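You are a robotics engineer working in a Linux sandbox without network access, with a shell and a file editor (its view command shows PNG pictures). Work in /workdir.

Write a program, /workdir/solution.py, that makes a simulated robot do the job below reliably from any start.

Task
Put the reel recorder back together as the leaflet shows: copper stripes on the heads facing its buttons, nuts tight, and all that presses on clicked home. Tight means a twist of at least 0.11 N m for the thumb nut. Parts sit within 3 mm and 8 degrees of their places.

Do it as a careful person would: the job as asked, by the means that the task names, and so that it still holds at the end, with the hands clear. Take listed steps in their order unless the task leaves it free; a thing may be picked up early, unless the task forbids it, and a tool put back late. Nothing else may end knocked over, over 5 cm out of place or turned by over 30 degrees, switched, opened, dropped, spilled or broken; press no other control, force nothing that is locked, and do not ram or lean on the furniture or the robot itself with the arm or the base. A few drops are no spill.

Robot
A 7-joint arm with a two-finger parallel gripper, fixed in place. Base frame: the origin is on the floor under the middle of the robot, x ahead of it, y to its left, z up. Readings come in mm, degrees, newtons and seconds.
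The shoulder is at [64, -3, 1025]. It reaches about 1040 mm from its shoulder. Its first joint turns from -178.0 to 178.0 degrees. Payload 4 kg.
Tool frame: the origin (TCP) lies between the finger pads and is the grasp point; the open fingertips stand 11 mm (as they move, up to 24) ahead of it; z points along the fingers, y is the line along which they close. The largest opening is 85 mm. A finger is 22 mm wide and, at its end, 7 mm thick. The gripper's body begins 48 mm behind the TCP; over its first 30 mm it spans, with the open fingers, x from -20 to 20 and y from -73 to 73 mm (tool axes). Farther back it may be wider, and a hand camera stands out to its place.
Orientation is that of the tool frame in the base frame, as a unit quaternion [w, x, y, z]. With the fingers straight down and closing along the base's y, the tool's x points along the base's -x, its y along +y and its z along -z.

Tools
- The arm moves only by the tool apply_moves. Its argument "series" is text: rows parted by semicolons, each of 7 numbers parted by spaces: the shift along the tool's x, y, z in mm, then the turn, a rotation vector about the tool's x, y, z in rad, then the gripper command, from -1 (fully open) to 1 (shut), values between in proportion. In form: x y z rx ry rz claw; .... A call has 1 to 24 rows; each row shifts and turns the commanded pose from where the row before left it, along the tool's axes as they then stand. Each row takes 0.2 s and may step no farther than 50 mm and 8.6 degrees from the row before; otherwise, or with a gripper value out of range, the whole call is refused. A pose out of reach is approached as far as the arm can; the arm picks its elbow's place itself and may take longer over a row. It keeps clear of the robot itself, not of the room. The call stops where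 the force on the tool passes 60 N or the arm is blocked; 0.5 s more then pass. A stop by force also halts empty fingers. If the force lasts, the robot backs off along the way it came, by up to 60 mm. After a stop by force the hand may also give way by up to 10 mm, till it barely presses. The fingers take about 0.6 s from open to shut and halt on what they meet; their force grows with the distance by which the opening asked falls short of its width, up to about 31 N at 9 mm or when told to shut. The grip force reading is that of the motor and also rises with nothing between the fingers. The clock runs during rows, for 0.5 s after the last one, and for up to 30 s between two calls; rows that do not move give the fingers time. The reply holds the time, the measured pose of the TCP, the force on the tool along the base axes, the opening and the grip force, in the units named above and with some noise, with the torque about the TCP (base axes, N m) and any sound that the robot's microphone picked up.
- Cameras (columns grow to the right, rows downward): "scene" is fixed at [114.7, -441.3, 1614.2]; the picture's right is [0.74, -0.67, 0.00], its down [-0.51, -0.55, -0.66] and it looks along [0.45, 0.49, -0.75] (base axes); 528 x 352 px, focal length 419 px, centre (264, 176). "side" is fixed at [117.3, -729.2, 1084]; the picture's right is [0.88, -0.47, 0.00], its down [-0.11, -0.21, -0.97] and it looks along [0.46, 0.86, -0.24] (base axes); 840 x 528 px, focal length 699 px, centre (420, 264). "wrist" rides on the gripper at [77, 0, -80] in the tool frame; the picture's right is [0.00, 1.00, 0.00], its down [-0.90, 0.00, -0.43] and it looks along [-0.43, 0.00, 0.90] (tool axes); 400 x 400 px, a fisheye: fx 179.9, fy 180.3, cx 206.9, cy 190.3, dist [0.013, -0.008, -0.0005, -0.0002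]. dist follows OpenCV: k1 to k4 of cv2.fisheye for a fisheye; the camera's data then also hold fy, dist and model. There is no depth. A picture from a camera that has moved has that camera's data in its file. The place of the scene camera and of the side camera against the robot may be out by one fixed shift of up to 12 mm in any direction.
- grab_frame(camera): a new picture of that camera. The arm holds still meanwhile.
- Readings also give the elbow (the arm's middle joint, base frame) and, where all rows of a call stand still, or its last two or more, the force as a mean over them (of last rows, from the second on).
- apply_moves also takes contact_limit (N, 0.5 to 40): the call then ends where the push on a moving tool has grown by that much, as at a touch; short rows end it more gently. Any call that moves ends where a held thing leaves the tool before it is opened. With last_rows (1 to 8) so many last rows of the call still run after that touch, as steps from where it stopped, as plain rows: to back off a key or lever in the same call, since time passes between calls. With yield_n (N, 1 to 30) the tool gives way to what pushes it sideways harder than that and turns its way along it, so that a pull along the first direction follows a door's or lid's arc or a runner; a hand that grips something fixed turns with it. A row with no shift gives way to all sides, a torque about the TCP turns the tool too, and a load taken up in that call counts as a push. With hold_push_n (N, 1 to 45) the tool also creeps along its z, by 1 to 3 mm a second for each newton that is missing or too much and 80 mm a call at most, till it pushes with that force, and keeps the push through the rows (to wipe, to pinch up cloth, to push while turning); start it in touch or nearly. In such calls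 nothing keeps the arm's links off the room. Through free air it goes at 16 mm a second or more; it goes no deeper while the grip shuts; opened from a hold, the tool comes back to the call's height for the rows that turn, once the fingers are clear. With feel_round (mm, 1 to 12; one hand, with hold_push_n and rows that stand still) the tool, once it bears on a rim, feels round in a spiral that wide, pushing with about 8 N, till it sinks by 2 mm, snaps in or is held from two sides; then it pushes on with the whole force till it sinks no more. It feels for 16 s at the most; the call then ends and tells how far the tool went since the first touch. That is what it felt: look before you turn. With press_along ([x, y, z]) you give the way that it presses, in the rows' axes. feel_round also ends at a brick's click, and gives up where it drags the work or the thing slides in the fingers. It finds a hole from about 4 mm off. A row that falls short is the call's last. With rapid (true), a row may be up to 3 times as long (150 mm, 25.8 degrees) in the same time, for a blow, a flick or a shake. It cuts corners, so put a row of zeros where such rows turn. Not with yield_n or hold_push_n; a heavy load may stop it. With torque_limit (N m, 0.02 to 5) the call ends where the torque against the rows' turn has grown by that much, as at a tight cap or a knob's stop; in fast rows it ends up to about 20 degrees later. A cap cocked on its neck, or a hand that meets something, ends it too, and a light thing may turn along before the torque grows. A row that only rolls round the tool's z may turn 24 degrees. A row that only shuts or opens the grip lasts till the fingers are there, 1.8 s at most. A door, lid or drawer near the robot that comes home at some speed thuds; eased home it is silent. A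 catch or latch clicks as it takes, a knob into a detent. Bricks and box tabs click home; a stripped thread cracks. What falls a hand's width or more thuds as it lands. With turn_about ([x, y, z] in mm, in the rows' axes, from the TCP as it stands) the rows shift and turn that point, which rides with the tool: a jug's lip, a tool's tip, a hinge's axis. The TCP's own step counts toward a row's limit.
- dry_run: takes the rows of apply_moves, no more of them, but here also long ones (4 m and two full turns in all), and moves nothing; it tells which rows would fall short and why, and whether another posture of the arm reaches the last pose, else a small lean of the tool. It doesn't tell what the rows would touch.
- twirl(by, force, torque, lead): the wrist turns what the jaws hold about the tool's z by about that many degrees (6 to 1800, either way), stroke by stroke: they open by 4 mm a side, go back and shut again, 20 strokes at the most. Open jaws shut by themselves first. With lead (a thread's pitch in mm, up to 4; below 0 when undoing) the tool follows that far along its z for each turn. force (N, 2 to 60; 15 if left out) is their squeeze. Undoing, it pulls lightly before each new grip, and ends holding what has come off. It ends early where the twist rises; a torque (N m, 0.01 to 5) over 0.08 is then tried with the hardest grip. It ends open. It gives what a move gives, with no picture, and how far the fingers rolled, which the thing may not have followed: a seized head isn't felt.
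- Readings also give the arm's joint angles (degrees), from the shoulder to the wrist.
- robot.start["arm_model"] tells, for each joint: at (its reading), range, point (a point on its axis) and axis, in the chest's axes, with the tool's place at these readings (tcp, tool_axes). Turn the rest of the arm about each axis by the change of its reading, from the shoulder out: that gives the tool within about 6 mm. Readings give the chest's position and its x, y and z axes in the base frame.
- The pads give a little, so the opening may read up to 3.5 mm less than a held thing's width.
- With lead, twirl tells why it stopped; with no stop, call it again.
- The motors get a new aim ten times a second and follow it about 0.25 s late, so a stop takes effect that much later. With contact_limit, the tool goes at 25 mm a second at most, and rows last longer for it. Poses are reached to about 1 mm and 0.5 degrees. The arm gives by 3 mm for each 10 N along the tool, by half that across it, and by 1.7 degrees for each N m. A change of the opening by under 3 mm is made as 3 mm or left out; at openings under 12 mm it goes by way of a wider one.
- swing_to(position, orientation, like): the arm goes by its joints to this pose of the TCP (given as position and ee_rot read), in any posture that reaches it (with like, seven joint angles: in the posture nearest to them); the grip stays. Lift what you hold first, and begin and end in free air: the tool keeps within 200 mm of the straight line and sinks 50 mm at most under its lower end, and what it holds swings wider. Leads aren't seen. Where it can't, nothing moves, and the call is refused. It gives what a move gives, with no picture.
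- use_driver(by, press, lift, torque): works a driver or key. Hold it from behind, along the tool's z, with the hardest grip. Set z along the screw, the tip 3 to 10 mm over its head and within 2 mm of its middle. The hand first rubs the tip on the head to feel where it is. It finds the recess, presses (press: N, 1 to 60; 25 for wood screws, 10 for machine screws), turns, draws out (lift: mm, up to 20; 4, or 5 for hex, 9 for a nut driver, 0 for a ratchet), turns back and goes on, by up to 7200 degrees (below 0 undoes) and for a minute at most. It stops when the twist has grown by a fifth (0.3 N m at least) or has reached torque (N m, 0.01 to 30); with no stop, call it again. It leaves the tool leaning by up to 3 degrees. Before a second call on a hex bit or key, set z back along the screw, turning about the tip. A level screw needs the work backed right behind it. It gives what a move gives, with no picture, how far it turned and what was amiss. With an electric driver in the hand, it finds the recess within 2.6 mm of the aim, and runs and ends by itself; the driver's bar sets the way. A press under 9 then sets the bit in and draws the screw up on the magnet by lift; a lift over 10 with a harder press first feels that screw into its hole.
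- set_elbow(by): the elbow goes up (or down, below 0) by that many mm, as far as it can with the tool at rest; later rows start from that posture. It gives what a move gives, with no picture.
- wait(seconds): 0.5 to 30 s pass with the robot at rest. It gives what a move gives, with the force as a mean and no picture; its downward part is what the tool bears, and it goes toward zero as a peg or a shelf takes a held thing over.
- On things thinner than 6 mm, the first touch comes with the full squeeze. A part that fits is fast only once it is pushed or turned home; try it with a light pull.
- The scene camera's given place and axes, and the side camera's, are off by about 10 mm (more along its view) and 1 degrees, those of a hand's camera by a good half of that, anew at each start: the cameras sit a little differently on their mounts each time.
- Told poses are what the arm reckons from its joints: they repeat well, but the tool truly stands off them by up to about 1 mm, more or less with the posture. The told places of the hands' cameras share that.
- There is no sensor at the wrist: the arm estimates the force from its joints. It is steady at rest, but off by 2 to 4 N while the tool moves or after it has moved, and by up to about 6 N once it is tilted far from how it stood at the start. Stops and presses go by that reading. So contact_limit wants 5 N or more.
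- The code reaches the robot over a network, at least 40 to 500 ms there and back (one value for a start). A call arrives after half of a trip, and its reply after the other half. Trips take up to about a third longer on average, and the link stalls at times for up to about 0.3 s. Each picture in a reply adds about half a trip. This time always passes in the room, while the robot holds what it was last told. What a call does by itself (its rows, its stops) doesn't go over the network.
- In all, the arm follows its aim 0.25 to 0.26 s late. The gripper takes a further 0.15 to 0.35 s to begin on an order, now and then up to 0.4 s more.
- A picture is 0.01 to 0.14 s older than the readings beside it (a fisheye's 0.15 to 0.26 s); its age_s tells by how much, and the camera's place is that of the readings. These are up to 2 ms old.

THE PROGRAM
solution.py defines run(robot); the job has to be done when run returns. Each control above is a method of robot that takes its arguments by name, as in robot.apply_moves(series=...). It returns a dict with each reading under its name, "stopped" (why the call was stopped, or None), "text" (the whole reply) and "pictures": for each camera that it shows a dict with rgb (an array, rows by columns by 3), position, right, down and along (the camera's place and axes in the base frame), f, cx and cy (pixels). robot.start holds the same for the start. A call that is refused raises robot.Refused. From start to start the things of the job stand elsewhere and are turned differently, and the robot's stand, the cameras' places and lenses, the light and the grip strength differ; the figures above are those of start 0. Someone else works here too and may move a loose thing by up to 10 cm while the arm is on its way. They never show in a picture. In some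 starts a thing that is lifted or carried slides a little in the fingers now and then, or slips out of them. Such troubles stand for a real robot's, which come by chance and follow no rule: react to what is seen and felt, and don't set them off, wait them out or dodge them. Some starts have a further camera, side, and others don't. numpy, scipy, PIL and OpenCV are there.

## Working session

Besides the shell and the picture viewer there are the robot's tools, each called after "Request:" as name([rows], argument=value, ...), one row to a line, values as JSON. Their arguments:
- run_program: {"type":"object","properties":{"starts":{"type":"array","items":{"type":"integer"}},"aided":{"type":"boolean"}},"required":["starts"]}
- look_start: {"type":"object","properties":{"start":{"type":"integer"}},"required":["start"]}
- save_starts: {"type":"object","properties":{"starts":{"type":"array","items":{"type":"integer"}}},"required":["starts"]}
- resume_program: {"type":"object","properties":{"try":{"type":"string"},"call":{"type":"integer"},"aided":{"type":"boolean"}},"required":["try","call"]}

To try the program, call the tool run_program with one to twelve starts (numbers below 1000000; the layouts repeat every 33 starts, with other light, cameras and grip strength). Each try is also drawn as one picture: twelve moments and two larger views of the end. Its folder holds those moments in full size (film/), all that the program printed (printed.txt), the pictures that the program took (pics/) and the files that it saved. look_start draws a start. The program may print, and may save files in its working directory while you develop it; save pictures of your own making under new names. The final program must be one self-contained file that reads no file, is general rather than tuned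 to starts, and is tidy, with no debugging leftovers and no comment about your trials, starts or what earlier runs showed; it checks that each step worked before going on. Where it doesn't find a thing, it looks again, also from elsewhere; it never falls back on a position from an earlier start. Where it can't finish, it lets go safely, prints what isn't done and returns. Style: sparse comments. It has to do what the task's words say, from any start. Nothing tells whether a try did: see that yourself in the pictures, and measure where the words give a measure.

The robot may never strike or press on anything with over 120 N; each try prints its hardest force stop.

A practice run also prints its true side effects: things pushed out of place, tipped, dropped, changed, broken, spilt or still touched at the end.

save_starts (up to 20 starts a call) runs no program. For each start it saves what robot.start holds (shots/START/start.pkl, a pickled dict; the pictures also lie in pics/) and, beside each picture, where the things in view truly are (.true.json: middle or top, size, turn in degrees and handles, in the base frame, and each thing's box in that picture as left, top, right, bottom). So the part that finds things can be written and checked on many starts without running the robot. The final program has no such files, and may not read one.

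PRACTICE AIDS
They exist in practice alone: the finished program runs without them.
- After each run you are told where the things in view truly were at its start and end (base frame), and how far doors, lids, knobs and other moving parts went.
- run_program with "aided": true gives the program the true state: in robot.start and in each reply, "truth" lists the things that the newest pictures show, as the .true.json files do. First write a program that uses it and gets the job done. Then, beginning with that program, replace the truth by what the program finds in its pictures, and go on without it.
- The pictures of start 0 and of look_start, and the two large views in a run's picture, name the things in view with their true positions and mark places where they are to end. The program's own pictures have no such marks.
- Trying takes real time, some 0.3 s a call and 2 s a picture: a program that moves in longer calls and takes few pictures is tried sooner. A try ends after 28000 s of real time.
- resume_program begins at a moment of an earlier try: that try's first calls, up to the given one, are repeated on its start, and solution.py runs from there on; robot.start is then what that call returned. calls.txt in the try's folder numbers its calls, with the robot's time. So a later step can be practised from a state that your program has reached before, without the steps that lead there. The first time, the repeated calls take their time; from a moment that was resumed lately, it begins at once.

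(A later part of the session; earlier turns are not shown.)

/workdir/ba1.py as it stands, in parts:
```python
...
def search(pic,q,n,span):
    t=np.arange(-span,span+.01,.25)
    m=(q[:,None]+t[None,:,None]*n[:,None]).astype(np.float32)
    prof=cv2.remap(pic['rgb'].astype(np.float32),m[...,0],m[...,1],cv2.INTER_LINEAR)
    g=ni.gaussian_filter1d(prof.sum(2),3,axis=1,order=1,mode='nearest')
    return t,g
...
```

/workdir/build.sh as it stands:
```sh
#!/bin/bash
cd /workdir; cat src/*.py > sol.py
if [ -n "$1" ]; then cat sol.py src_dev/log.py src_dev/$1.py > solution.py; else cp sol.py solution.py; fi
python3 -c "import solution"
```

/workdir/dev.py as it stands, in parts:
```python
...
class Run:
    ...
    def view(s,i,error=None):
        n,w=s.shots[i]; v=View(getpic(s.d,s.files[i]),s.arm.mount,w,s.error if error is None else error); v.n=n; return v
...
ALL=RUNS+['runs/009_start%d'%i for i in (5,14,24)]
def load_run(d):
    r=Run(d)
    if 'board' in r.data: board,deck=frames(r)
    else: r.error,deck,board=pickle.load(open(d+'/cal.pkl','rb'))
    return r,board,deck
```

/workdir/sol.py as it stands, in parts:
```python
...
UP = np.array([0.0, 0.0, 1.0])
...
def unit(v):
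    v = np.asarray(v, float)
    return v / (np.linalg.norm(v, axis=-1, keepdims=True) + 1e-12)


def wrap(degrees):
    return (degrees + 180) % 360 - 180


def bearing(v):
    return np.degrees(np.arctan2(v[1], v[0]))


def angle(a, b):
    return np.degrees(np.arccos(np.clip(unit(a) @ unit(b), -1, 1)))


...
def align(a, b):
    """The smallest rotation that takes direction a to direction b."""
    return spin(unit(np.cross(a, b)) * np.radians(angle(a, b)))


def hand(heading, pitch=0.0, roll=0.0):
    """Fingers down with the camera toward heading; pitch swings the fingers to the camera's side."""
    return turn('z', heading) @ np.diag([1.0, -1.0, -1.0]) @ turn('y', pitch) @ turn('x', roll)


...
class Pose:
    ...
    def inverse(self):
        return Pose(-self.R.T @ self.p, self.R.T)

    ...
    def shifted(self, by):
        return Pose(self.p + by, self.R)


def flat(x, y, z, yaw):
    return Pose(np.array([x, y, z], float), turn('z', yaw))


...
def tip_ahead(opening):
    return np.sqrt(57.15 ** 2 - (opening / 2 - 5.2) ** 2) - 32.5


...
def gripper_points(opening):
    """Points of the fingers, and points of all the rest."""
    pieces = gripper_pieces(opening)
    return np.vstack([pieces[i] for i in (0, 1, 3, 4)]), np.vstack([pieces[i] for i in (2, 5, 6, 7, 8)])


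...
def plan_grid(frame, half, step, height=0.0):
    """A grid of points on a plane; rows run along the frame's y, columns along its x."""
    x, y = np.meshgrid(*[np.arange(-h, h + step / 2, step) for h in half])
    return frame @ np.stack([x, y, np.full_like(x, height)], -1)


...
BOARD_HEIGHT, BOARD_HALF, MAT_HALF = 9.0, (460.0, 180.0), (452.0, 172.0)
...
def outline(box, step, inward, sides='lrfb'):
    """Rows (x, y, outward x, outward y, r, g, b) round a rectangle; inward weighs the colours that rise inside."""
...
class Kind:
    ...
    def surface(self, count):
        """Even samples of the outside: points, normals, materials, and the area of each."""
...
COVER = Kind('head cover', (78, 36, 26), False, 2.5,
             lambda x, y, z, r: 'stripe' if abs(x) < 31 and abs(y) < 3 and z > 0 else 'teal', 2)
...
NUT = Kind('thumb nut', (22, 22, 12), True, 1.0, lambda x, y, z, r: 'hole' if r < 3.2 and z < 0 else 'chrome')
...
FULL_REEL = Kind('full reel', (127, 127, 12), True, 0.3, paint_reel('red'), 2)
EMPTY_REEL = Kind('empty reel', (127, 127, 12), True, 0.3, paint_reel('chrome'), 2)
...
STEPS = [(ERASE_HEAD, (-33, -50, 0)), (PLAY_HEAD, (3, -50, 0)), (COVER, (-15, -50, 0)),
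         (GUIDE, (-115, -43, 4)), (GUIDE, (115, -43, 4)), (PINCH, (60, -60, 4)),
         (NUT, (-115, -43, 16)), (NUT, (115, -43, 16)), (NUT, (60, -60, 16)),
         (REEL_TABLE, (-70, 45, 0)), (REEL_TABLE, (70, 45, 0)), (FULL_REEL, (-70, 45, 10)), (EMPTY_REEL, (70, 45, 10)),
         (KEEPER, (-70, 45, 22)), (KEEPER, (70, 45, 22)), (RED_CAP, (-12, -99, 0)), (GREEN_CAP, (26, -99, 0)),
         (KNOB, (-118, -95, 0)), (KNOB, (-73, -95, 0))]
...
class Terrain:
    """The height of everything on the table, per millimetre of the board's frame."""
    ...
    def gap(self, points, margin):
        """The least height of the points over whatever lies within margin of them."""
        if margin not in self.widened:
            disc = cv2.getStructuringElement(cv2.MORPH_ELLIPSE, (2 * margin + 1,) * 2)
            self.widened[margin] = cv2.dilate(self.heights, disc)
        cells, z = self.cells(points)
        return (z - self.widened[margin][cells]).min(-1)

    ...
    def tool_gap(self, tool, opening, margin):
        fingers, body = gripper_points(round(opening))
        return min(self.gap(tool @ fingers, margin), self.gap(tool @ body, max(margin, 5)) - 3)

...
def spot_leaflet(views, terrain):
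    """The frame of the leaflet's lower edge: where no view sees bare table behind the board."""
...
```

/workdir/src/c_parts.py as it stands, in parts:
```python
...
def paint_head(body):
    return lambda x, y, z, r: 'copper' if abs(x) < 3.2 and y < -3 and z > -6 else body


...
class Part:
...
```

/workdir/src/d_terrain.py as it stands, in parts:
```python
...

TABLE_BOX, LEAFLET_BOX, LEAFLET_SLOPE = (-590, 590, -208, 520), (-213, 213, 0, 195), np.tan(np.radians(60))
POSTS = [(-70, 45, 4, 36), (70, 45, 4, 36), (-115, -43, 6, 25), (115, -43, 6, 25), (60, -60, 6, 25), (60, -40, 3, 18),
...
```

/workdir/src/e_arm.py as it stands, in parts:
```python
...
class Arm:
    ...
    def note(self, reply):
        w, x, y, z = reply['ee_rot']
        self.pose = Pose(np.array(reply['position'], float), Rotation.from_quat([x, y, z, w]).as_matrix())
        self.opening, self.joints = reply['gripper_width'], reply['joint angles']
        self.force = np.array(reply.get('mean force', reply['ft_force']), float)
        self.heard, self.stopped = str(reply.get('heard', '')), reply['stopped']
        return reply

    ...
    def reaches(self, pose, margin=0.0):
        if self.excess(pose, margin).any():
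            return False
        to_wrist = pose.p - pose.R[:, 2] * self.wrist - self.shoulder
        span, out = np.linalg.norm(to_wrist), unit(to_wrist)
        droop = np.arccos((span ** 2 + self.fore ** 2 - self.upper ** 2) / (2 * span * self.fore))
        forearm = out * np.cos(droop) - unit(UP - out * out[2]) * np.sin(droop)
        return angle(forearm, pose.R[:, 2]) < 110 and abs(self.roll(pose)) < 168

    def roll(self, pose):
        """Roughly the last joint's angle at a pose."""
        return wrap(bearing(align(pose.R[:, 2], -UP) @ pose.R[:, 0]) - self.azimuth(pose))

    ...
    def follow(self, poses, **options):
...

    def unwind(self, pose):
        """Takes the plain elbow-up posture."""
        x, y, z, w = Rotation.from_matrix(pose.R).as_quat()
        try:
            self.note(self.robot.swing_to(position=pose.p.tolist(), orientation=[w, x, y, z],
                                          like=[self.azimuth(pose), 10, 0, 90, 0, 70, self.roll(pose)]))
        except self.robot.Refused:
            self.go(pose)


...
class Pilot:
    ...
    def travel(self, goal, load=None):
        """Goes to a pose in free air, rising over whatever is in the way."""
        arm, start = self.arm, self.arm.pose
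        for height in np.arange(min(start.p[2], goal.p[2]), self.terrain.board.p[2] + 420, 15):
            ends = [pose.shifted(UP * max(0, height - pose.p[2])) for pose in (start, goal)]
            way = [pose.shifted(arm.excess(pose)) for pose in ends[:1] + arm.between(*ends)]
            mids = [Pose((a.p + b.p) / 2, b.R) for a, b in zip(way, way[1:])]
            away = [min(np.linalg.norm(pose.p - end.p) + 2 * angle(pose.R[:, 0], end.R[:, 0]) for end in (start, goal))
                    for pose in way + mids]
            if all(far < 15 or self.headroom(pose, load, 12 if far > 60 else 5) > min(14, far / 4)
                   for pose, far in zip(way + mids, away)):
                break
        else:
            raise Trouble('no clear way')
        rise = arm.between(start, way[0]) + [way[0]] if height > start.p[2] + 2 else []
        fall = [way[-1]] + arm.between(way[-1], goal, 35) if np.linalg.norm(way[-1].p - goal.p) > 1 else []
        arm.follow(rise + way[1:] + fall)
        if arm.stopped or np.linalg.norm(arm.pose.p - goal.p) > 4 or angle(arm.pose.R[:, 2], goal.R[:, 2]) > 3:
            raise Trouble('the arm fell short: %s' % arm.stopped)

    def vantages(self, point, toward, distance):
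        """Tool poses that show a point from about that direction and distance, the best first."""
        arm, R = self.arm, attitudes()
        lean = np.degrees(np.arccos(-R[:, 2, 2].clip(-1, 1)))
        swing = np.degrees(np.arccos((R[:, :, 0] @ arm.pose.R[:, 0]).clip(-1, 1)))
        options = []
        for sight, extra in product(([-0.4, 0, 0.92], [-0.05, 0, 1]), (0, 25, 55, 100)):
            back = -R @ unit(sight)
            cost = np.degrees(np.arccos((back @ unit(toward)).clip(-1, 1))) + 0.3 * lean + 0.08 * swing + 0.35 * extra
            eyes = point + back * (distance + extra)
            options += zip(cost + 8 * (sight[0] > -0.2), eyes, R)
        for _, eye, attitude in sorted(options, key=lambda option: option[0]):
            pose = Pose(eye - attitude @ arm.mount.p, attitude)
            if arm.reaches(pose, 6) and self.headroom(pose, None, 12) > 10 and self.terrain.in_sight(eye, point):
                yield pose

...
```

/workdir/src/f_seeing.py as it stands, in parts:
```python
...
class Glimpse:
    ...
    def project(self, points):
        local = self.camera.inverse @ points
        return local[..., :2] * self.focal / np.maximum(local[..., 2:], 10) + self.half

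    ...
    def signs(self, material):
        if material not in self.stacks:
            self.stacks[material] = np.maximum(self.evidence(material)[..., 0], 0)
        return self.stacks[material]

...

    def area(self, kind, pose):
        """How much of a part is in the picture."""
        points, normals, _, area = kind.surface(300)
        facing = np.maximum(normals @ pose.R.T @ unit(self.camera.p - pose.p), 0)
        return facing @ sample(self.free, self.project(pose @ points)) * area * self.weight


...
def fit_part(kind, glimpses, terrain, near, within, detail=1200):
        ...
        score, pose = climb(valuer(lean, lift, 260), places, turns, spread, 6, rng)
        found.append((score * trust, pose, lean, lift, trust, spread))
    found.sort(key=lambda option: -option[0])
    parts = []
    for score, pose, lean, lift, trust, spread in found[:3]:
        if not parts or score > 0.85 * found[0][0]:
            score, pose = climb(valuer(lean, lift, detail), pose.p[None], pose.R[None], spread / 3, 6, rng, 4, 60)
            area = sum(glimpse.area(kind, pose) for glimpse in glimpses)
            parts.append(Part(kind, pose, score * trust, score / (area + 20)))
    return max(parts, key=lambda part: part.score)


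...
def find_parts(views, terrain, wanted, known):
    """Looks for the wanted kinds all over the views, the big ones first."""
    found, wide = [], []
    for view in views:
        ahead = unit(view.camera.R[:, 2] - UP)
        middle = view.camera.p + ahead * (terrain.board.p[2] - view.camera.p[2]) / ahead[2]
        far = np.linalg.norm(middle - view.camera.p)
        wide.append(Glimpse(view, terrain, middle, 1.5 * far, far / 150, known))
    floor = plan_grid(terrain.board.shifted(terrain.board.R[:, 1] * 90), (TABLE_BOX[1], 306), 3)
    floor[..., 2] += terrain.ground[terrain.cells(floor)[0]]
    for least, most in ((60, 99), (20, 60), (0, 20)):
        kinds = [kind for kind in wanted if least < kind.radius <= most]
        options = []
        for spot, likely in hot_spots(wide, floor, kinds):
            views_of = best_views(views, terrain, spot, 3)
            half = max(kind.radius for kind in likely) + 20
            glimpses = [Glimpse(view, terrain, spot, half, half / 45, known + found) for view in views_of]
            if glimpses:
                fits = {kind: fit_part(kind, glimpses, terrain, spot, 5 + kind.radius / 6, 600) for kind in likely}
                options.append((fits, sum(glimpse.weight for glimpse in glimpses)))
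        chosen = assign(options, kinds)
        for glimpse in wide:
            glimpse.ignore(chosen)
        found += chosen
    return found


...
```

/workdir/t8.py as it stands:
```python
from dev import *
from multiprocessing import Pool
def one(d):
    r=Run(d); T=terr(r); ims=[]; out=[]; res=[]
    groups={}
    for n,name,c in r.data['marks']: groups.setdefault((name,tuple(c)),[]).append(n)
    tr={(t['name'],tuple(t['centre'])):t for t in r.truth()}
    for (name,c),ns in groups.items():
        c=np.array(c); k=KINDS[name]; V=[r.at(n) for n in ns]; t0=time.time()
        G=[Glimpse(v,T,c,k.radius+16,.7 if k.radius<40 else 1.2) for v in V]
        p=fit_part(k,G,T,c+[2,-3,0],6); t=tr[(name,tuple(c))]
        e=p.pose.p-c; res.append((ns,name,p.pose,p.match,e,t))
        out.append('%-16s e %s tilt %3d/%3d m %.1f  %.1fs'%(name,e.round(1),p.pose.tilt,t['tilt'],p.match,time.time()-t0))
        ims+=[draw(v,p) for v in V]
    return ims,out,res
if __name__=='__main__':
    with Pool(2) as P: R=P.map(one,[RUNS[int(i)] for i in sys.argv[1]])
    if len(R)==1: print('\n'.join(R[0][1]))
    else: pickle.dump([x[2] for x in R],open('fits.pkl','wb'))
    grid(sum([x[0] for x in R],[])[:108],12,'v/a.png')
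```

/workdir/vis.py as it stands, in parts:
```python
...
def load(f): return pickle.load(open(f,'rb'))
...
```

```bash
cd /workdir && export OMP_NUM_THREADS=1; python3 - <<'E'
import re
s=open('src/c_parts.py').read()
def rep(name,val):
    global s
    s=re.sub(r"    '%s': \[.*\n"%name,"    '%s': %s,\n"%(name,val),s)
rep('teal',"[(-0.2, 0.0, 0.05), (0.06, 0.035, 0.17), (-0.24, -0.06, -0.44), (0.08, 0.07, 0.24)]")
rep('red',"[(0.83, -0.09, -0.1), (0.23, 0.05, 0.27), (0.75, -0.2, -0.55), (0.3, 0.08, 0.28)]")
rep('green',"[(-0.42, -0.41, -0.16), (0.085, 0.06, 0.16), (-0.43, -0.45, -0.65), (0.12, 0.08, 0.27)]")
rep('stripe',"[(0.0, -0.05, 0.59), (0.05, 0.035, 0.26), (0.0, -0.1, 0.3), (0.1, 0.1, 0.3)]")
rep('chrome',"[(0.01, -0.05, 0.66), (0.03, 0.035, 0.3), (-0.06, -0.23, -0.2), (0.2, 0.11, 0.32)]")
rep('copper',"[(0.4, -0.55, 0.1), (0.12, 0.2, 0.3), (0.25, -0.62, -0.62), (0.17, 0.2, 0.25)]")
s=s.replace("y < -3 and z > -6","y < -3.5 and z > -6")
open('src/c_parts.py','w').write(s)
s=open('src/f_seeing.py').read()
s=s.replace('''    def area(self, kind''','''    def spill(self, kind, pose):
        """How far the part's colour goes on beyond its outline."""
        outside = np.ones(self.free.shape, np.uint8)
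        cv2.fillConvexPoly(outside, cv2.convexHull(np.round(self.project(pose @ kind.cloud)).astype(np.int32)), 0)
        away = cv2.distanceTransform(outside, cv2.DIST_L2, 3) * self.range / self.focal
        ring = (away > 3) & (away < 9)
        return self.signs(kind.body)[ring].sum() / (self.free[ring].sum() + 20)

    def area(self, kind''')
s=s.replace('''            parts.append(Part(kind, pose, score * trust, score / (area + 20)))
    return max(parts, key=lambda part: part.score)
''','''            parts.append((score * trust, score, area, pose))
    _, score, area, pose = max(parts, key=lambda option: option[0])
    score -= 1.5 * area * np.mean([glimpse.spill(kind, pose) for glimpse in glimpses])
    return Part(kind, pose, score, score / (area + 20))
''')
s=s.replace("(TABLE_BOX[1], 306), 3)","(TABLE_BOX[1] - 30, 300), 3)")
open('src/f_seeing.py','w').write(s)
s=open('src/d_terrain.py').read()
s=s.replace("(-590, 590, -208, 520)","(-595, 595, -206, 520)")
open('src/d_terrain.py','w').write(s)
E
./build.sh;  python3 t10.py 0123456789; python3 - <<'E'
import sys; sys.path.insert(0,'/workdir')
from dev import *
S=pickle.load(open('/workdir/surv.pkl','rb')); D={}
for x in S:
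    for n,p,m in x: D.setdefault(n,[]).append(m)
for n in D: print(n,np.sort(D[n])[:4],np.median(D[n]).round(1))
E
```

```text
runs/011_start2 leaflet [ 75. 241.] -4 19 parts 18s
  off pinch roller [3.6 0.4 1.1] tilt 89/26 m 0.4
  off thumb nut [4.  1.3 1.7] tilt 62/90 m 1.3
runs/012_start0 leaflet [ 15. 220.] 3 19 parts 18s
  off erase head [-1.2  1.  -3.9] tilt 0/28 m 1.4
runs/012_start6 leaflet [126. 229.] -4 19 parts 15s
runs/012_start9 leaflet [-48. 223.] -5 19 parts 21s
runs/012_start16 leaflet [  0. 238.] 5 19 parts 19s
runs/012_start25 leaflet [-48. 262.] -10 19 parts 20s
runs/012_start28 leaflet [ 12. 253.] -10 19 parts 20s
runs/009_start5 leaflet [141. 220.] -1 19 parts 19s
runs/009_start14 leaflet [  6. 241.] 6 19 parts 18s
runs/009_start24 leaflet [  9. 217.] -1 19 parts 18s
erase head [0.96 1.04 1.19 1.3 ] 1.3
play head [1.17 1.23 1.31 1.34] 1.4
head cover [1.89 1.96 2.27 2.29] 2.3
guide roller [0.83 1.24 1.28 1.29] 1.7
pinch roller [0.41 0.95 0.99 1.04] 1.1
thumb nut [1.33 1.34 1.47 1.6 ] 1.9
reel table [0.68 1.48 1.75 1.9 ] 2.0
full reel [2.16 2.21 2.24 2.25] 2.3
empty reel [2.36 2.61 2.61 2.62] 2.6
reel keeper [1.88 1.92 1.94 1.96] 2.1
red cap [1.69 1.7  2.03 2.05] 2.1
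green cap [1.6  1.69 1.76 1.76] 1.8
knob [1.37 1.6  1.63 1.66] 1.9
```

```bash
cd /workdir
tail -14 runs/012_start10/calls_full.txt | cut -c1-260; python3 - <<'E'
import pickle,json,glob,numpy as np
from sol import *
for s in range(33):
    st=pickle.load(open(f'shots/{s}/start.pkl','rb')); f=glob.glob(f'shots/{s}/pics/*scene*.true.json')[0]; T=json.load(open(f))
    T=T if isinstance(T,list) else T.get('things',T)
    d=[t for t in T if 'deck' in t['name']][0]; D=flat(*d['centre'],d['yaw']); sh=np.array(st['chest position'])+np.array(st['arm_model']['point'][0])@np.array(st['chest axes'])
    r=[np.linalg.norm((D@p-sh)[:2]) for k,p in STEPS]; rr=[int(np.linalg.norm((t['centre']-sh)[:2])) for t in T if 'tape' in t['name']]
    print(s,int(min(r)),int(max(r)),rr,end=' | ')
E
```

```text
34 apply_moves {'series': 5} t 61.8 p [261.9, -209.7, 865.4] F [0.1, 0.5, 2.1] w 85.2 j [0, 22, 45, 127, -6, 40, -112]   
35 grab_frame {'camera': 'wrist'}
36 apply_moves {'series': 5} t 63.8 p [260.4, -377.9, 866.5] F [0.4, 0.6, 2.0] w 85.2 j [-26, 33, 40, 106, -12, 46, -90]   
37 grab_frame {'camera': 'wrist'}
38 apply_moves {'series': 7} t 66.2 p [521.9, -389.8, 859.4] F [0.5, 0.3, 3.6] w 85.2 j [-25, 70, 40, 27, -20, 105, -134]   
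39 grab_frame {'camera': 'wrist'}
40 apply_moves {'series': 5} t 68.2 p [523.1, -209.8, 858.7] F [1.5, -0.2, 4.3] w 85.2 j [-2, 57, 40, 62, -20, 90, -142]   
41 grab_frame {'camera': 'wrist'}
42 apply_moves {'series': 12} t 71.8 p [528.4, 270.6, 858.0] F [-1.8, 0.1, 2.8] w 85.2 j [47, 73, 78, 53, -67, 115, -175]   
43 grab_frame {'camera': 'wrist'}
44 apply_moves {'series': 12} t 72.7 p [526.7, 272.9, 858.1] F [-0.6, -0.9, 3.8] w 85.2 j [48, 75, 84, 55, -73, 117, -175]   {'out of reach, approached as far as the arm can': 'row 1 (row 1: joint 6, 7 at its end (1 is at the shoulder); short by 10.0 mm and 4.
45 apply_moves {'series': 5} t 73.5 p [525.8, 274.8, 858.0] F [-0.7, -0.9, 2.6] w 85.2 j [49, 75, 84, 55, -73, 117, -175]   {'out of reach, approached as far as the arm can': 'row 1 (row 1: joint 6, 7 at its end (1 is at the shoulder); short by 38.0 mm and 5.0
46 apply_moves {'series': 5} t 74.4 p [526.9, 284.6, 858.9] F [-0.6, -0.7, 2.3] w 85.2 j [50, 76, 87, 55, -75, 117, -175]   {'out of reach, approached as far as the arm can': 'row 1 (row 1: joint 6, 7 at its end (1 is at the shoulder); short by 35.0 mm and 4.0
47 apply_moves {'series': 7} t 75.2 p [527.1, 286.3, 858.8] F [0.0, -0.9, 2.6] w 85.2 j [51, 75, 87, 56, -75, 117, -175]   {'out of reach, approached as far as the arm can': 'row 1 (row 1: joint 6, 7 at its end (1 is at the shoulder); short by 22.0 mm and 4.0 
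0 429 597 [703, 584] | 1 337 507 [626, 489] | 2 521 683 [774, 689] | 3 331 498 [608, 503] | 4 417 580 [675, 595] | 5 261 411 [495, 495] | 6 265 416 [505, 493] | 7 271 439 [553, 452] | 8 261 410 [495, 495] | 9 395 548 [650, 610] | 10 267 424 [519, 485] | 11 261 411 [495, 495] | 12 381 550 [662, 535] | 13 261 411 [495, 495] | 14 440 610 [723, 581] | 15 338 569 [649, 535] | 16 376 531 [633, 547] | 17 308 480 [610, 438] | 18 369 528 [675, 595] | 19 477 643 [744, 633] | 20 375 533 [633, 547] | 21 368 532 [633, 547] | 22 361 519 [607, 563] | 23 319 485 [593, 499] | 24 332 491 [584, 533] | 25 381 550 [663, 535] | 26 318 474 [564, 528] | 27 381 551 [663, 535] | 28 363 524 [617, 555] | 29 362 527 [626, 543] | 30 282 504 [564, 517] | 31 424 597 [728, 525] | 32 255 493 [592, 499] | 
```

```bash
cd /workdir && for d in runs/012_start10 runs/012_start6 runs/011_start2; do python3 - $d <<'E'
import sys,re
L=[l for l in open(sys.argv[1]+'/calls_full.txt') if ' j [' in l]
print(sys.argv[1],' '.join('%s/%s/%s'%tuple(eval(re.search(r' j (\[.*?\])',l).group(1))[i] for i in (2,3,6)) for l in L))
E
done; sed -n '14,32p' runs/012_start10/calls_full.txt | grep -v grab | cut -c1-200; python3 -c "
import pickle;s=pickle.load(open('/workdir/shots/0/start.pkl','rb'));print(s['arm_model']['range'])"; grep -h "out of reach" runs/01[12]*/calls_full.txt | wc -l
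```

```text
runs/012_start10 -2/78/111 -3/103/1 -3/103/1 -1/95/63 4/95/-63 -1/138/-1 0/92/0 -10/112/35 -29/117/108 -41/131/132 -12/118/6 2/112/-52 20/118/-112 3/113/-37 -5/101/-100 -4/131/-102 18/134/-161 44/136/-147 45/127/-112 40/106/-90 40/27/-134 40/62/-142 78/53/-175 84/55/-175 84/55/-175 87/55/-175 87/56/-175
runs/012_start6 41/60/-145 -3/104/2 -4/103/1 -3/95/63 3/95/-63 2/138/4 2/91/1 -5/112/36 -21/116/111 -35/130/139 -9/117/6 1/110/-54 18/117/-112 2/112/-36 -8/104/-102 -6/134/-104 15/138/-163 42/136/-144 42/125/-110 38/102/-89 32/77/-86 34/90/-102 29/57/-146 21/46/-114 -20/47/49 -22/46/56 -5/65/-42 -16/82/17 4/62/-70 -17/76/27 -6/81/-38 -21/114/11 -15/118/-33 -14/119/2 4/105/-65 0/80/-18 -10/139/-6 -14/136/-29 -16/139/5 4/137/-56 6/135/-78 10/138/-42 19/83/-5 1/96/70 21/113/-3 20/111/38 40/96/-42 19/104/33 23/105/-2 13/59/40 6/63/15 17/80/33 22/83/-12
runs/011_start2 -51/61/145 -5/104/2 -5/103/2 -5/95/64 2/95/-63 -14/105/-15 -7/31/-2 -18/59/12 -37/67/82 -42/86/125 -9/66/-4 4/56/-65 20/68/-91 3/60/-19 0/64/-67 0/98/-61 0/120/-47 -5/131/-13 -12/126/26 -15/108/46 -13/70/33 -6/87/16 14/61/-36 4/30/-21 6/49/-1 -3/26/-20 -1/37/14 -4/34/-12 9/40/-3 0/37/-38 -6/44/39 1/50/-39 -2/51/25 0/49/-32 -8/72/35 2/75/-31 7/37/-11 0/80/31 19/63/-58 8/118/23 29/104/-48 7/111/38 11/119/-3 4/65/42 16/68/-27 14/45/-2 10/96/39 21/97/-15 11/45/41 12/32/-22 5/46/71 21/68/-22
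15 apply_moves {'series': 12} t 29.4 p [397.6, -6.5, 915.3] F [0.5, 0.3, 0.1] w 85.2 j [-42, 19, -29, 117, -13, 49, 108]   
17 apply_moves {'series': 15} t 33.1 p [375.8, 34.9, 918.7] F [0.3, 0.9, 1.7] w 85.2 j [-26, 6, -41, 131, 21, 33, 132]   
19 apply_moves {'series': 24} t 38.7 p [397.6, 11.4, 918.7] F [-0.9, 0.3, 0.1] w 85.2 j [-17, 13, -12, 118, -9, 47, 6]   
20 apply_moves {'series': 11} t 41.5 p [407.3, 2.2, 918.6] F [0.3, -0.7, 0.8] w 85.2 j [-10, 18, 2, 112, -17, 57, -52]   
22 apply_moves {'series': 6} t 43.6 p [391.9, 61.0, 915.5] F [-0.2, 0.7, 2.6] w 85.2 j [44, 17, 20, 118, 18, 50, -112]   
24 apply_moves {'series': 12} t 46.8 p [397.5, 64.1, 914.4] F [-0.1, -1.4, 2.3] w 85.2 j [31, 20, 3, 113, 23, 57, -37]   
26 apply_moves {'series': 12} t 50.9 p [160.6, 449.1, 866.3] F [2.4, -0.4, -0.8] w 85.2 j [81, 31, -5, 101, 21, 48, -100]   
28 apply_moves {'series': 5} t 52.6 p [160.3, 279.1, 867.3] F [-1.4, 1.1, -0.6] w 85.2 j [78, 14, -4, 131, 23, 34, -102]   
30 apply_moves {'series': 14} t 56.2 p [226.5, 149.1, 860.4] F [1.5, 2.8, 1.1] w 85.2 j [82, 19, 18, 134, 20, 43, -161]   
32 apply_moves {'series': 15} t 60.0 p [262.2, -43.4, 865.9] F [-0.5, 0.2, 2.9] w 85.2 j [33, 14, 44, 136, -3, 41, -147]   
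[[-175.0, 175.0], [-126.0, 126.0], [-175.0, 175.0], [2.0, 145.0], [-175.0, 175.0], [-117.0, 117.0], [-175.0, 175.0]]
4
```

```bash
cd /workdir && cat > src/g_grasp.py <<'E'

# ---------------------------------------------------------------- planning grips

HUBS = {FULL_REEL: 58.0, EMPTY_REEL: 45.0}
STANDOFF = 42.0


@dataclass
class Grip:
    """held is the part in the tool's frame, and goal the tool's pose where the part is put."""
    held: Pose
    width: float
    opening: float
    goal: Pose

    def on(self, part):
        return part.pose @ self.held.inverse


def backed(tool, distance):
    return tool.shifted(-tool.R[:, 2] * distance)


def grip_widths(kind):
    """The headings, in the part's frame, from which the fingers can close on it, and its width there."""
    if kind in HUBS:
        return [(heading + extra, HUBS[kind]) for heading in (90, -90) for extra in (0, 15, -15)]
    if kind.round:
        return [(heading, kind.size[0]) for heading in range(0, 360, 15)]
    return [(heading, kind.size[1 - heading // 90 % 2]) for heading in range(0, 360, 90) if kind is not COVER or heading % 180 == 0]


def holding(heading, pitch, width, aside, beyond):
    """A part in the tool's frame, with the fingertips that far beyond its middle."""
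    return Pose(np.array([aside, 0, tip_ahead(width) - beyond]), hand(heading, pitch).T)


def contact(kind, held, width):
    """How many millimetres of the part's height lie between the pads."""
    axis = held @ (np.linspace(0.5 - kind.half[2], kind.half[2] - 0.5, 24)[:, None] * UP)
    return ((abs(axis[:, 0]) < 10.5) & (axis[:, 2] < tip_ahead(width))).mean() * (kind.size[2] - 1)


class Planner:
    """Finds grips and places for a part that is left out of the terrain."""

    def __init__(self, arm, terrain):
        self.arm, self.terrain = arm, terrain

    def strain(self, tool):
        return 0.01 * abs(self.arm.roll(tool)) + 0.04 * max(abs(self.arm.roll(tool)) - 95, 0)

    def room(self, tool, width, slacks):
        """The widest of these extra openings with which the hand can come to a pose and close, else None."""
        if self.arm.reaches(tool) and self.arm.reaches(backed(tool, STANDOFF)) and self.terrain.tool_gap(tool, width, 1) > 0.7:
            for slack in slacks:
                if all(self.terrain.tool_gap(backed(tool, back), width + slack, 2) > 0.7 for back in (0, 8, 20)):
                    return width + slack
        return None

    def to_seat(self, part, seat):
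        """A grip from above that takes a standing part straight to its seat."""
        kind, options = part.kind, []
        pitches = (0, 7, -7, 14, -14, 21, -21) if kind in HUBS else (0,)
        for (heading, width), pitch, short in product(grip_widths(kind), pitches, (1.3, 3.7, 6, 9)):
            held = holding(heading, pitch, width, 0, min(kind.half[2], 9) - short - 11 * np.sin(np.radians(abs(pitch))))
            tool = part.pose @ held.inverse
            if contact(kind, held, width) > 4 and self.arm.reaches(tool):
                options.append((0.5 * short + 0.2 * abs(pitch) + self.strain(tool), held, width, tool))
        best = (np.inf, None)
        for cost, held, width, tool in sorted(options, key=lambda option: option[0]):
            if cost > best[0]:
                break
            opening = self.room(tool, width, (8,) if kind is FULL_REEL else (14, 7))
            goals = self.seatings(kind, seat, held, width) if opening else []
            if goals:
                cost += (opening < width + 8) + self.strain(goals[0])
                best = min(best, (cost, Grip(held, width, opening, goals[0])), key=lambda option: option[0])
        return best[1]

    def seatings(self, kind, seat, held, width):
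        """The tool's poses with the part at its seat, the easiest first."""
        def fits(yaw):
            return self.room(seat @ flat(0, 0, 0, yaw) @ held.inverse, width, (8 if kind is NUT else 5,))

        yaws = np.arange(0, 360, 360 / (kind.symmetry or 24))
        if kind is NUT and not all(self.terrain.tool_gap(seat @ flat(0, 0, 0, yaw) @ held.inverse, width + 8, 1) > 0.7 for yaw in yaws):
            return []
        yaws = [yaw for yaw in yaws if fits(yaw) and (kind.symmetry != 4 or fits(yaw + 90) or fits(yaw - 90))]
        if kind in HUBS and not yaws:
            yaws = [yaw for yaw in range(0, 360, 30) if fits(yaw)]
        return sorted((seat @ flat(0, 0, 0, yaw) @ held.inverse for yaw in yaws), key=self.strain)

    def clearings(self, near, radius):
        """Free places on the mat within easy reach, the best first."""
        terrain = self.terrain
        away = cv2.distanceTransform((terrain.heights == 0).astype(np.uint8), cv2.DIST_L2, 3)
        deck = cv2.distanceTransform((terrain.heights < 40).astype(np.uint8), cv2.DIST_L2, 3)
        points = plan_grid(terrain.board, MAT_HALF, 8).reshape(-1, 3)
        cells, _ = terrain.cells(points)
        out = np.linalg.norm((points - self.arm.shoulder)[:, :2], axis=1)
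        worth = (np.minimum(away[cells] - radius, 55) + 0.3 * np.minimum(deck[cells], 130)
                 - 0.25 * np.maximum(abs(out - 480) - 70, 0) - 0.04 * np.linalg.norm(points - near, axis=1))
        worth[(away[cells] < radius + 12) | (out > 690) | (out < 280)] = -np.inf
        places = []
        while len(places) < 5 and worth.max() > -np.inf:
            places.append(points[worth.argmax()])
            worth[np.linalg.norm(points - places[-1], axis=1) < 50] = -np.inf
        return places

    def put_down(self, kind, held, width, pitch, places):
        """A tool pose of that pitch which sets the part on one of these places."""
        for place in places:
            goals = []
            for heading in range(0, 360, 30):
                R = hand(heading, pitch)
                lowest = min(((held @ kind.cloud) @ R[2]).min(), (gripper_points(round(width))[0] @ R[2]).min() - 0.8)
                goals.append(Pose(place - R @ held.p * [1, 1, 0] + UP * (0.4 - lowest), R))
            lying = abs((goals[0] @ held).R[2, 2]) < 0.5
            for goal in sorted(goals, key=lambda goal: self.strain(goal) + 5 * lying * abs(
                    (goal @ held).R[:, 2] @ unit((place - self.arm.shoulder) * [1, 1, 0]))):
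                if self.room(goal, width, (14,)):
                    return goal
        return None

    def to_clearing(self, part):
        """A grip that moves a part to a free place, standing it up as far as one turn of the hand can."""
        kind, options = part.kind, []
        settles = 0.45 * np.degrees(np.arctan2(kind.half[1], kind.half[2]))
        fingers = np.array([[-11, 0, 0], [11, 0, 0]])
        for (heading, width), pitch in product(grip_widths(kind), range(-180, 180, 10)):
            lean = angle(part.pose.R @ hand(heading, pitch)[:, 2], -UP)
            if lean > 52 or abs((part.pose.R @ hand(heading, pitch))[2, 1]) > 0.45:
                continue
            ends = []
            for put in range(-40, 55, 10):
                left = abs(wrap(pitch - put))
                if left <= settles or left == 90 or (abs(left - 90) <= 20 and not kind.round):
                    ends.append((0.025 * abs(put) + (0.06 * left if left <= settles else 9 + 0.1 * abs(left - 90)), put))
            for (end, put), aside, beyond in product(sorted(ends)[:2], (0, 3, -3, 6, -6, 8, -8), np.arange(-3.5, 10, 1.5)):
                held = holding(heading, pitch, width, aside, beyond)
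                length, tool = contact(kind, held, width), part.pose @ held.inverse
                if length > 3.2:
                    down = hand(0, put)[2]
                    drop = ((held @ kind.surface(100)[0]) @ down).min() - ((fingers + UP * tip_ahead(width)) @ down).min() + 1
                    if drop < 5:
                        options.append((end + 0.025 * lean + 0.5 * max(drop, 0) + 18 / min(length, 9) + 0.12 * abs(aside)
                                        + 4 * abs(tool.R[2, 1]) + self.strain(tool), held, width, put))
        places, best = self.clearings(part.pose.p, kind.radius), (np.inf, None)
        for cost, held, width, put in sorted(options, key=lambda option: option[0]):
            if cost > best[0]:
                break
            opening = self.room(part.pose @ held.inverse, width, (8,) if kind is FULL_REEL else (14, 6))
            cost += 1.5 * (opening == width + 6)
            goal = self.put_down(kind, held, width, put, places) if opening and cost < best[0] else None
            if goal:
                best = (cost, Grip(held, width, opening, goal))
        return best[1]
E
python3 - <<'E'
s=open('/workdir/src/e_arm.py').read()
s=s.replace("abs(self.roll(pose)) < 168","abs(self.roll(pose)) < 160")
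s=s.replace('''    def unwind(self, pose):''','''    def lift_elbow(self):
        if abs(self.joints[2]) > 22:
            try:
                self.note(self.robot.set_elbow(by=300))
            except self.robot.Refused:
                pass

    def unwind(self, pose):''')
s=s.replace('''        arm.follow(rise + way[1:] + fall)
        if arm.stopped''','''        arm.follow(rise + way[1:] + fall)
        if not arm.stopped:
            arm.lift_elbow()
        if arm.stopped''')
s=s.replace('''            options += zip(cost + 8 * (sight[0] > -0.2), eyes, R)
''','''            options += zip(cost + 8 * (sight[0] > -0.2) + 0.4 * np.maximum(rolls - 90, 0), eyes, R)
''')
s=s.replace('''        options = []
        for sight, extra''','''        rolls = abs(wrap(bearing(R[:, :, 0].T) - bearing(point - arm.shoulder)))
        options = []
        for sight, extra''')
open('/workdir/src/e_arm.py','w').write(s)
E
./build.sh; cat > t13.py <<'E'
from dev import *
from multiprocessing import Pool
SV=pickle.load(open('surv.pkl','rb')); BY={k.name:k for k,_ in STEPS}
def one(i):
    r,board,deck=load_run(ALL[i]); T=Terrain(board,deck,spot_leaflet([r.view(j) for j in range(3)],Terrain(board,deck))); PL=Planner(r.arm,T)
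    loose=[Part(BY[n],p) for n,p,m in SV[i]]; seated=[]; out=[ALL[i]]
    for k,pos in STEPS:
        part=[p for p in loose if p.kind is k][0]; loose.remove(part); seat=deck@flat(pos[0],pos[1],pos[2]+k.half[2],0)
        for rep in range(4):
            T.place([p.cloud for p in loose+seated]); t0=time.time()
            g=PL.to_seat(part,seat) if part.pose.tilt<3 else None
            if g:
                short=k.half[2]+g.held.p[2]-tip_ahead(g.width)
                if short>2 or g.opening<g.width+8 or k in HUBS: out.append('%s: short %.1f open +%d lean %d'%(k.name,short,g.opening-g.width,angle(g.goal.R[:,2],-UP)))
                seated.append(Part(k,g.goal@g.held)); break
            g=PL.to_clearing(part)
            if not g: out.append('%s: NO GRIP tilt %d at %s'%(k.name,part.pose.tilt,(board.inverse@part.pose.p).round())); break
            end=g.goal@g.held; out.append('%s: MOVE tilt %d lean %d->%d left %d contact %.1f +%d drop %.1f %.1fs'%(k.name,part.pose.tilt,angle(g.on(part).R[:,2],-UP),angle(g.goal.R[:,2],-UP),end.tilt,contact(k,g.held,g.width),g.opening-g.width,(end@k.cloud)[:,2].min()-board.p[2],time.time()-t0))
            if end.tilt<50: end=Pose(np.r_[end.p[:2],board.p[2]+k.half[2]],align(end.R[:,2],UP)@end.R)
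            part=Part(k,end)
    return ' | '.join(out)
if __name__=='__main__':
    with Pool(2) as P: print('\n'.join(P.map(one,[int(i) for i in sys.argv[1]],1)))
E
export OMP_NUM_THREADS=1; time python3 t13.py 0123456789
```

```text
runs/011_start2 | erase head: MOVE tilt 0 lean 20->20 left 0 contact 15.0 +14 drop 0.4 1.1s | erase head: short 2.3 open +14 lean 0 | play head: MOVE tilt 0 lean 0->0 left 0 contact 10.3 +14 drop 0.4 1.0s | play head: short 2.3 open +14 lean 0 | head cover: short 5.3 open +14 lean 0 | guide roller: MOVE tilt 0 lean 10->10 left 0 contact 7.8 +14 drop 0.4 5.0s | guide roller: MOVE tilt 89 lean 10->10 left 90 contact 11.0 +14 drop 0.4 0.8s | guide roller: MOVE tilt 90 lean 20->50 left 20 contact 8.2 +14 drop 0.4 0.8s | pinch roller: MOVE tilt 89 lean 0->0 left 89 contact 11.0 +14 drop 0.4 0.8s | pinch roller: MOVE tilt 89 lean 50->30 left 10 contact 6.9 +14 drop 0.4 0.8s | thumb nut: MOVE tilt 62 lean 42->10 left 10 contact 9.6 +14 drop 0.5 1.1s | thumb nut: short 3.7 open +14 lean 0 | reel table: MOVE tilt 0 lean 30->30 left 0 contact 7.1 +14 drop 0.4 4.7s | reel table: MOVE tilt 0 lean 0->0 left 0 contact 8.2 +14 drop 0.4 4.7s | full reel: short 4.0 open +8 lean 14 | empty reel: short 1.3 open +14 lean 0 | reel keeper: short 2.3 open +14 lean 0 | reel keeper: short 2.3 open +14 lean 0 | green cap: short 9.0 open +14 lean 0
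runs/012_start0 | erase head: short 2.3 open +7 lean 0 | play head: MOVE tilt 0 lean 40->40 left 0 contact 11.1 +14 drop 0.4 1.5s | play head: short 2.3 open +14 lean 0 | head cover: MOVE tilt 14 lean 28->30 left 0 contact 19.8 +14 drop 0.4 0.5s | head cover: short 5.3 open +14 lean 0 | guide roller: MOVE tilt 89 lean 15->0 left 89 contact 11.0 +14 drop 0.4 0.9s | guide roller: MOVE tilt 89 lean 20->50 left 20 contact 11.0 +14 drop 0.4 0.8s | pinch roller: MOVE tilt 34 lean 4->20 left 10 contact 6.4 +14 drop 0.4 2.5s | thumb nut: MOVE tilt 89 lean 40->30 left 20 contact 6.9 +14 drop 1.5 0.9s | thumb nut: short 3.7 open +14 lean 0 | reel table: MOVE tilt 0 lean 20->20 left 0 contact 7.1 +14 drop 0.4 4.6s | reel table: MOVE tilt 19 lean 4->10 left 10 contact 7.1 +14 drop 0.4 4.3s | full reel: short 1.3 open +8 lean 0 | empty reel: short 1.3 open +14 lean 0 | reel keeper: MOVE tilt 0 lean 10->10 left 0 contact 16.6 +14 drop 0.4 6.1s | reel keeper: short 2.3 open +14 lean 0 | reel keeper: short 2.3 open +14 lean 0 | green cap: short 9.0 open +14 lean 0 | knob: MOVE tilt 30 lean 0->30 left 0 contact 9.3 +14 drop 0.4 3.9s
runs/012_start6 | erase head: short 2.3 open +14 lean 0 | play head: short 2.3 open +14 lean 0 | head cover: short 5.3 open +14 lean 0 | pinch roller: MOVE tilt 0 lean 20->20 left 0 contact 8.2 +14 drop 0.4 5.1s | thumb nut: short 3.7 open +14 lean 0 | reel table: MOVE tilt 21 lean 21->0 left 0 contact 6.8 +14 drop 0.4 4.3s | reel table: MOVE tilt 14 lean 4->0 left 10 contact 9.0 +14 drop 0.4 4.3s | full reel: short 1.3 open +8 lean 0 | empty reel: short 1.3 open +14 lean 0 | reel keeper: short 2.3 open +14 lean 0 | reel keeper: MOVE tilt 89 lean 40->50 left 0 contact 11.1 +14 drop 0.4 0.9s | reel keeper: short 2.3 open +14 lean 0 | green cap: short 9.0 open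 +14 lean 0 | knob: MOVE tilt 0 lean 10->10 left 0 contact 10.7 +14 drop 0.4 5.7s
runs/012_start9 | erase head: short 2.3 open +14 lean 0 | play head: short 2.3 open +14 lean 0 | head cover: short 5.3 open +14 lean 0 | thumb nut: short 3.7 open +14 lean 0 | reel table: short 1.3 open +7 lean 0 | reel table: MOVE tilt 0 lean 20->20 left 0 contact 5.6 +14 drop 0.4 4.7s | full reel: short 1.3 open +8 lean 0 | empty reel: short 1.3 open +14 lean 0 | reel keeper: short 2.3 open +14 lean 0 | reel keeper: short 2.3 open +14 lean 0 | green cap: MOVE tilt 24 lean 24->0 left 0 contact 7.6 +14 drop 0.4 0.8s | green cap: short 9.0 open +14 lean 0
runs/012_start16 | erase head: short 2.3 open +14 lean 0 | play head: MOVE tilt 0 lean 0->0 left 0 contact 10.3 +14 drop 0.4 1.0s | play head: short 2.3 open +14 lean 0 | head cover: MOVE tilt 15 lean 15->0 left 0 contact 9.4 +14 drop 0.4 0.5s | head cover: short 5.3 open +14 lean 0 | thumb nut: short 3.7 open +14 lean 0 | reel table: MOVE tilt 24 lean 19->30 left 10 contact 9.0 +14 drop 0.4 4.2s | full reel: short 1.3 open +8 lean 0 | empty reel: short 1.3 open +14 lean 0 | reel keeper: short 2.3 open +14 lean 0 | reel keeper: MOVE tilt 89 lean 40->40 left 10 contact 8.7 +6 drop 0.4 1.1s | reel keeper: short 2.3 open +14 lean 0 | red cap: MOVE tilt 0 lean 0->0 left 0 contact 10.3 +14 drop 0.4 1.0s | red cap: MOVE tilt 0 lean 0->0 left 0 contact 10.3 +14 drop 0.4 1.0s | red cap: MOVE tilt 0 lean 0->0 left 0 contact 10.3 +14 drop 0.4 1.0s | red cap: MOVE tilt 0 lean 0->0 left 0 contact 10.3 +14 drop 0.4 1.0s | green cap: MOVE tilt 0 lean 0->0 left 0 contact 10.3 +14 drop 0.4 1.0s | green cap: MOVE tilt 0 lean 0->0 left 0 contact 10.3 +14 drop 0.4 1.0s | green cap: MOVE tilt 0 lean 0->0 left 0 contact 10.3 +14 drop 0.4 1.0s | green cap: MOVE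 tilt 0 lean 0->0 left 0 contact 10.3 +14 drop 0.4 1.0s
runs/012_start25 | erase head: short 2.3 open +14 lean 0 | play head: short 2.3 open +14 lean 0 | head cover: short 5.3 open +14 lean 0 | thumb nut: short 3.7 open +14 lean 0 | reel table: MOVE tilt 16 lean 23->30 left 10 contact 9.0 +14 drop 0.4 4.3s | reel table: MOVE tilt 14 lean 6->10 left 10 contact 9.0 +14 drop 0.4 4.4s | full reel: short 1.3 open +8 lean 0 | empty reel: short 1.3 open +14 lean 0 | reel keeper: short 10.0 open +14 lean 0 | reel keeper: short 2.3 open +14 lean 0 | green cap: short 9.0 open +14 lean 0 | knob: MOVE tilt 89 lean 10->10 left 90 contact 16.0 +14 drop 0.4 0.9s | knob: MOVE tilt 90 lean 40->40 left 10 contact 9.3 +14 drop 0.4 0.9s
runs/012_start28 | erase head: MOVE tilt 0 lean 0->0 left 0 contact 10.3 +14 drop 0.4 1.0s | erase head: short 2.3 open +14 lean 0 | play head: short 2.3 open +14 lean 0 | head cover: short 5.3 open +14 lean 0 | pinch roller: short 3.7 open +14 lean 0 | thumb nut: MOVE tilt 46 lean 7->40 left 0 contact 8.7 +14 drop 0.4 1.7s | thumb nut: short 3.7 open +14 lean 0 | reel table: MOVE tilt 24 lean 16->20 left 10 contact 9.0 +14 drop 0.4 4.1s | full reel: short 1.3 open +8 lean 0 | empty reel: short 1.3 open +14 lean 0 | reel keeper: short 2.3 open +14 lean 0 | reel keeper: short 2.3 open +14 lean 0 | red cap: MOVE tilt 32 lean 25->10 left 0 contact 8.7 +14 drop 0.4 0.8s | green cap: short 9.0 open +14 lean 0 | knob: MOVE tilt 89 lean 24->50 left 20 contact 10.7 +14 drop 0.4 0.9s
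runs/009_start5 | erase head: short 2.3 open +14 lean 0 | play head: short 2.3 open +14 lean 0 | head cover: short 5.3 open +14 lean 0 | guide roller: MOVE tilt 0 lean 10->10 left 0 contact 7.8 +14 drop 0.4 5.1s | guide roller: MOVE tilt 0 lean 20->20 left 0 contact 9.6 +14 drop 0.4 6.3s | thumb nut: short 3.7 open +14 lean 0 | reel table: short 3.7 open +14 lean 0 | reel table: NO GRIP tilt 0 at [-302.   93.    5.] | full reel: short 1.3 open +8 lean 0 | empty reel: short 1.3 open +14 lean 0 | reel keeper: MOVE tilt 0 lean 10->10 left 0 contact 11.9 +14 drop 0.4 5.9s | reel keeper: short 2.3 open +14 lean 0 | reel keeper: short 10.0 open +14 lean 0 | red cap: short 3.7 open +14 lean 0 | green cap: short 9.0 open +14 lean 0 | knob: short 3.7 open +14 lean 0 | knob: MOVE tilt 26 lean 16->30 left 0 contact 9.3 +14 drop 0.4 5.0s | knob: short 3.7 open +14 lean 0
runs/009_start14 | erase head: short 2.3 open +14 lean 0 | play head: short 2.3 open +14 lean 0 | head cover: MOVE tilt 9 lean 31->40 left 0 contact 15.6 +14 drop 0.4 0.5s | head cover: short 5.3 open +14 lean 0 | thumb nut: short 3.7 open +14 lean 0 | reel table: MOVE tilt 0 lean 40->40 left 0 contact 7.5 +14 drop 0.4 4.7s | full reel: short 2.6 open +8 lean 7 | empty reel: short 1.3 open +14 lean 0 | reel keeper: short 2.3 open +14 lean 0 | reel keeper: short 2.3 open +14 lean 0 | red cap: MOVE tilt 0 lean 10->10 left 0 contact 10.3 +14 drop 0.4 0.9s | green cap: MOVE tilt 32 lean 22->20 left 0 contact 9.2 +14 drop 0.4 0.8s | green cap: short 9.0 open +14 lean 0
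runs/009_start24 | erase head: short 2.3 open +14 lean 0 | play head: short 2.3 open +14 lean 0 | head cover: NO GRIP tilt 0 at [ -51. -120.   13.] | pinch roller: MOVE tilt 0 lean 10->10 left 0 contact 7.8 +14 drop 0.4 5.0s | thumb nut: short 3.7 open +14 lean 0 | reel table: MOVE tilt 16 lean 8->10 left 10 contact 7.1 +14 drop 0.4 4.3s | reel table: MOVE tilt 16 lean 10->0 left 10 contact 8.2 +14 drop 0.4 4.3s | full reel: short 1.3 open +8 lean 0 | empty reel: short 1.3 open +14 lean 0 | reel keeper: short 2.3 open +14 lean 0 | reel keeper: short 2.3 open +14 lean 0 | green cap: MOVE tilt 40 lean 10->40 left 10 contact 8.1 +14 drop 0.4 0.5s | green cap: short 9.0 open +14 lean 0
real	1m32.123s
user	2m56.422s
sys	0m2.018s
```

```bash
cd /workdir && cat > t14.py <<'E'
from dev import *
r,board,deck=load_run(ALL[4]); T=Terrain(board,deck,spot_leaflet([r.view(j) for j in range(3)],Terrain(board,deck))); PL=Planner(r.arm,T)
T.place([Part(k,deck@flat(p[0],p[1],p[2]+k.half[2],0)).cloud for k,p in STEPS[:15]])
for short in (1.3,9):
  held=holding(0,0,23,0,7-short)
  for yaw in (0,90,180,270):
    tool=deck@flat(-12,-99,7,yaw)@held.inverse
    print(short,yaw,r.arm.reaches(tool),round(r.arm.roll(tool)),[round(T.tool_gap(tool,w,m),1) for w,m in ((23,1),(28,2))],[round(T.gap(tool@q,m),1) for q,m in zip(gripper_points(28),(2,5))])
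E
python3 t14.py
```

```text
1.3 0 True 82 [np.float64(1.3), np.float64(-17.2)] [np.float64(-17.2), np.float64(11.6)]
1.3 90 False 172 [np.float64(1.3), np.float64(1.6)] [np.float64(1.6), np.float64(29.6)]
1.3 180 True -98 [np.float64(1.3), np.float64(-17.2)] [np.float64(-17.2), np.float64(11.6)]
1.3 270 True -8 [np.float64(1.3), np.float64(1.6)] [np.float64(1.6), np.float64(29.6)]
9 0 True 82 [np.float64(9.0), np.float64(-9.5)] [np.float64(-9.5), np.float64(19.3)]
9 90 False 172 [np.float64(9.0), np.float64(9.3)] [np.float64(9.3), np.float64(37.3)]
9 180 True -98 [np.float64(9.0), np.float64(-9.5)] [np.float64(-9.5), np.float64(19.3)]
9 270 True -8 [np.float64(9.0), np.float64(9.3)] [np.float64(9.3), np.float64(37.3)]
```

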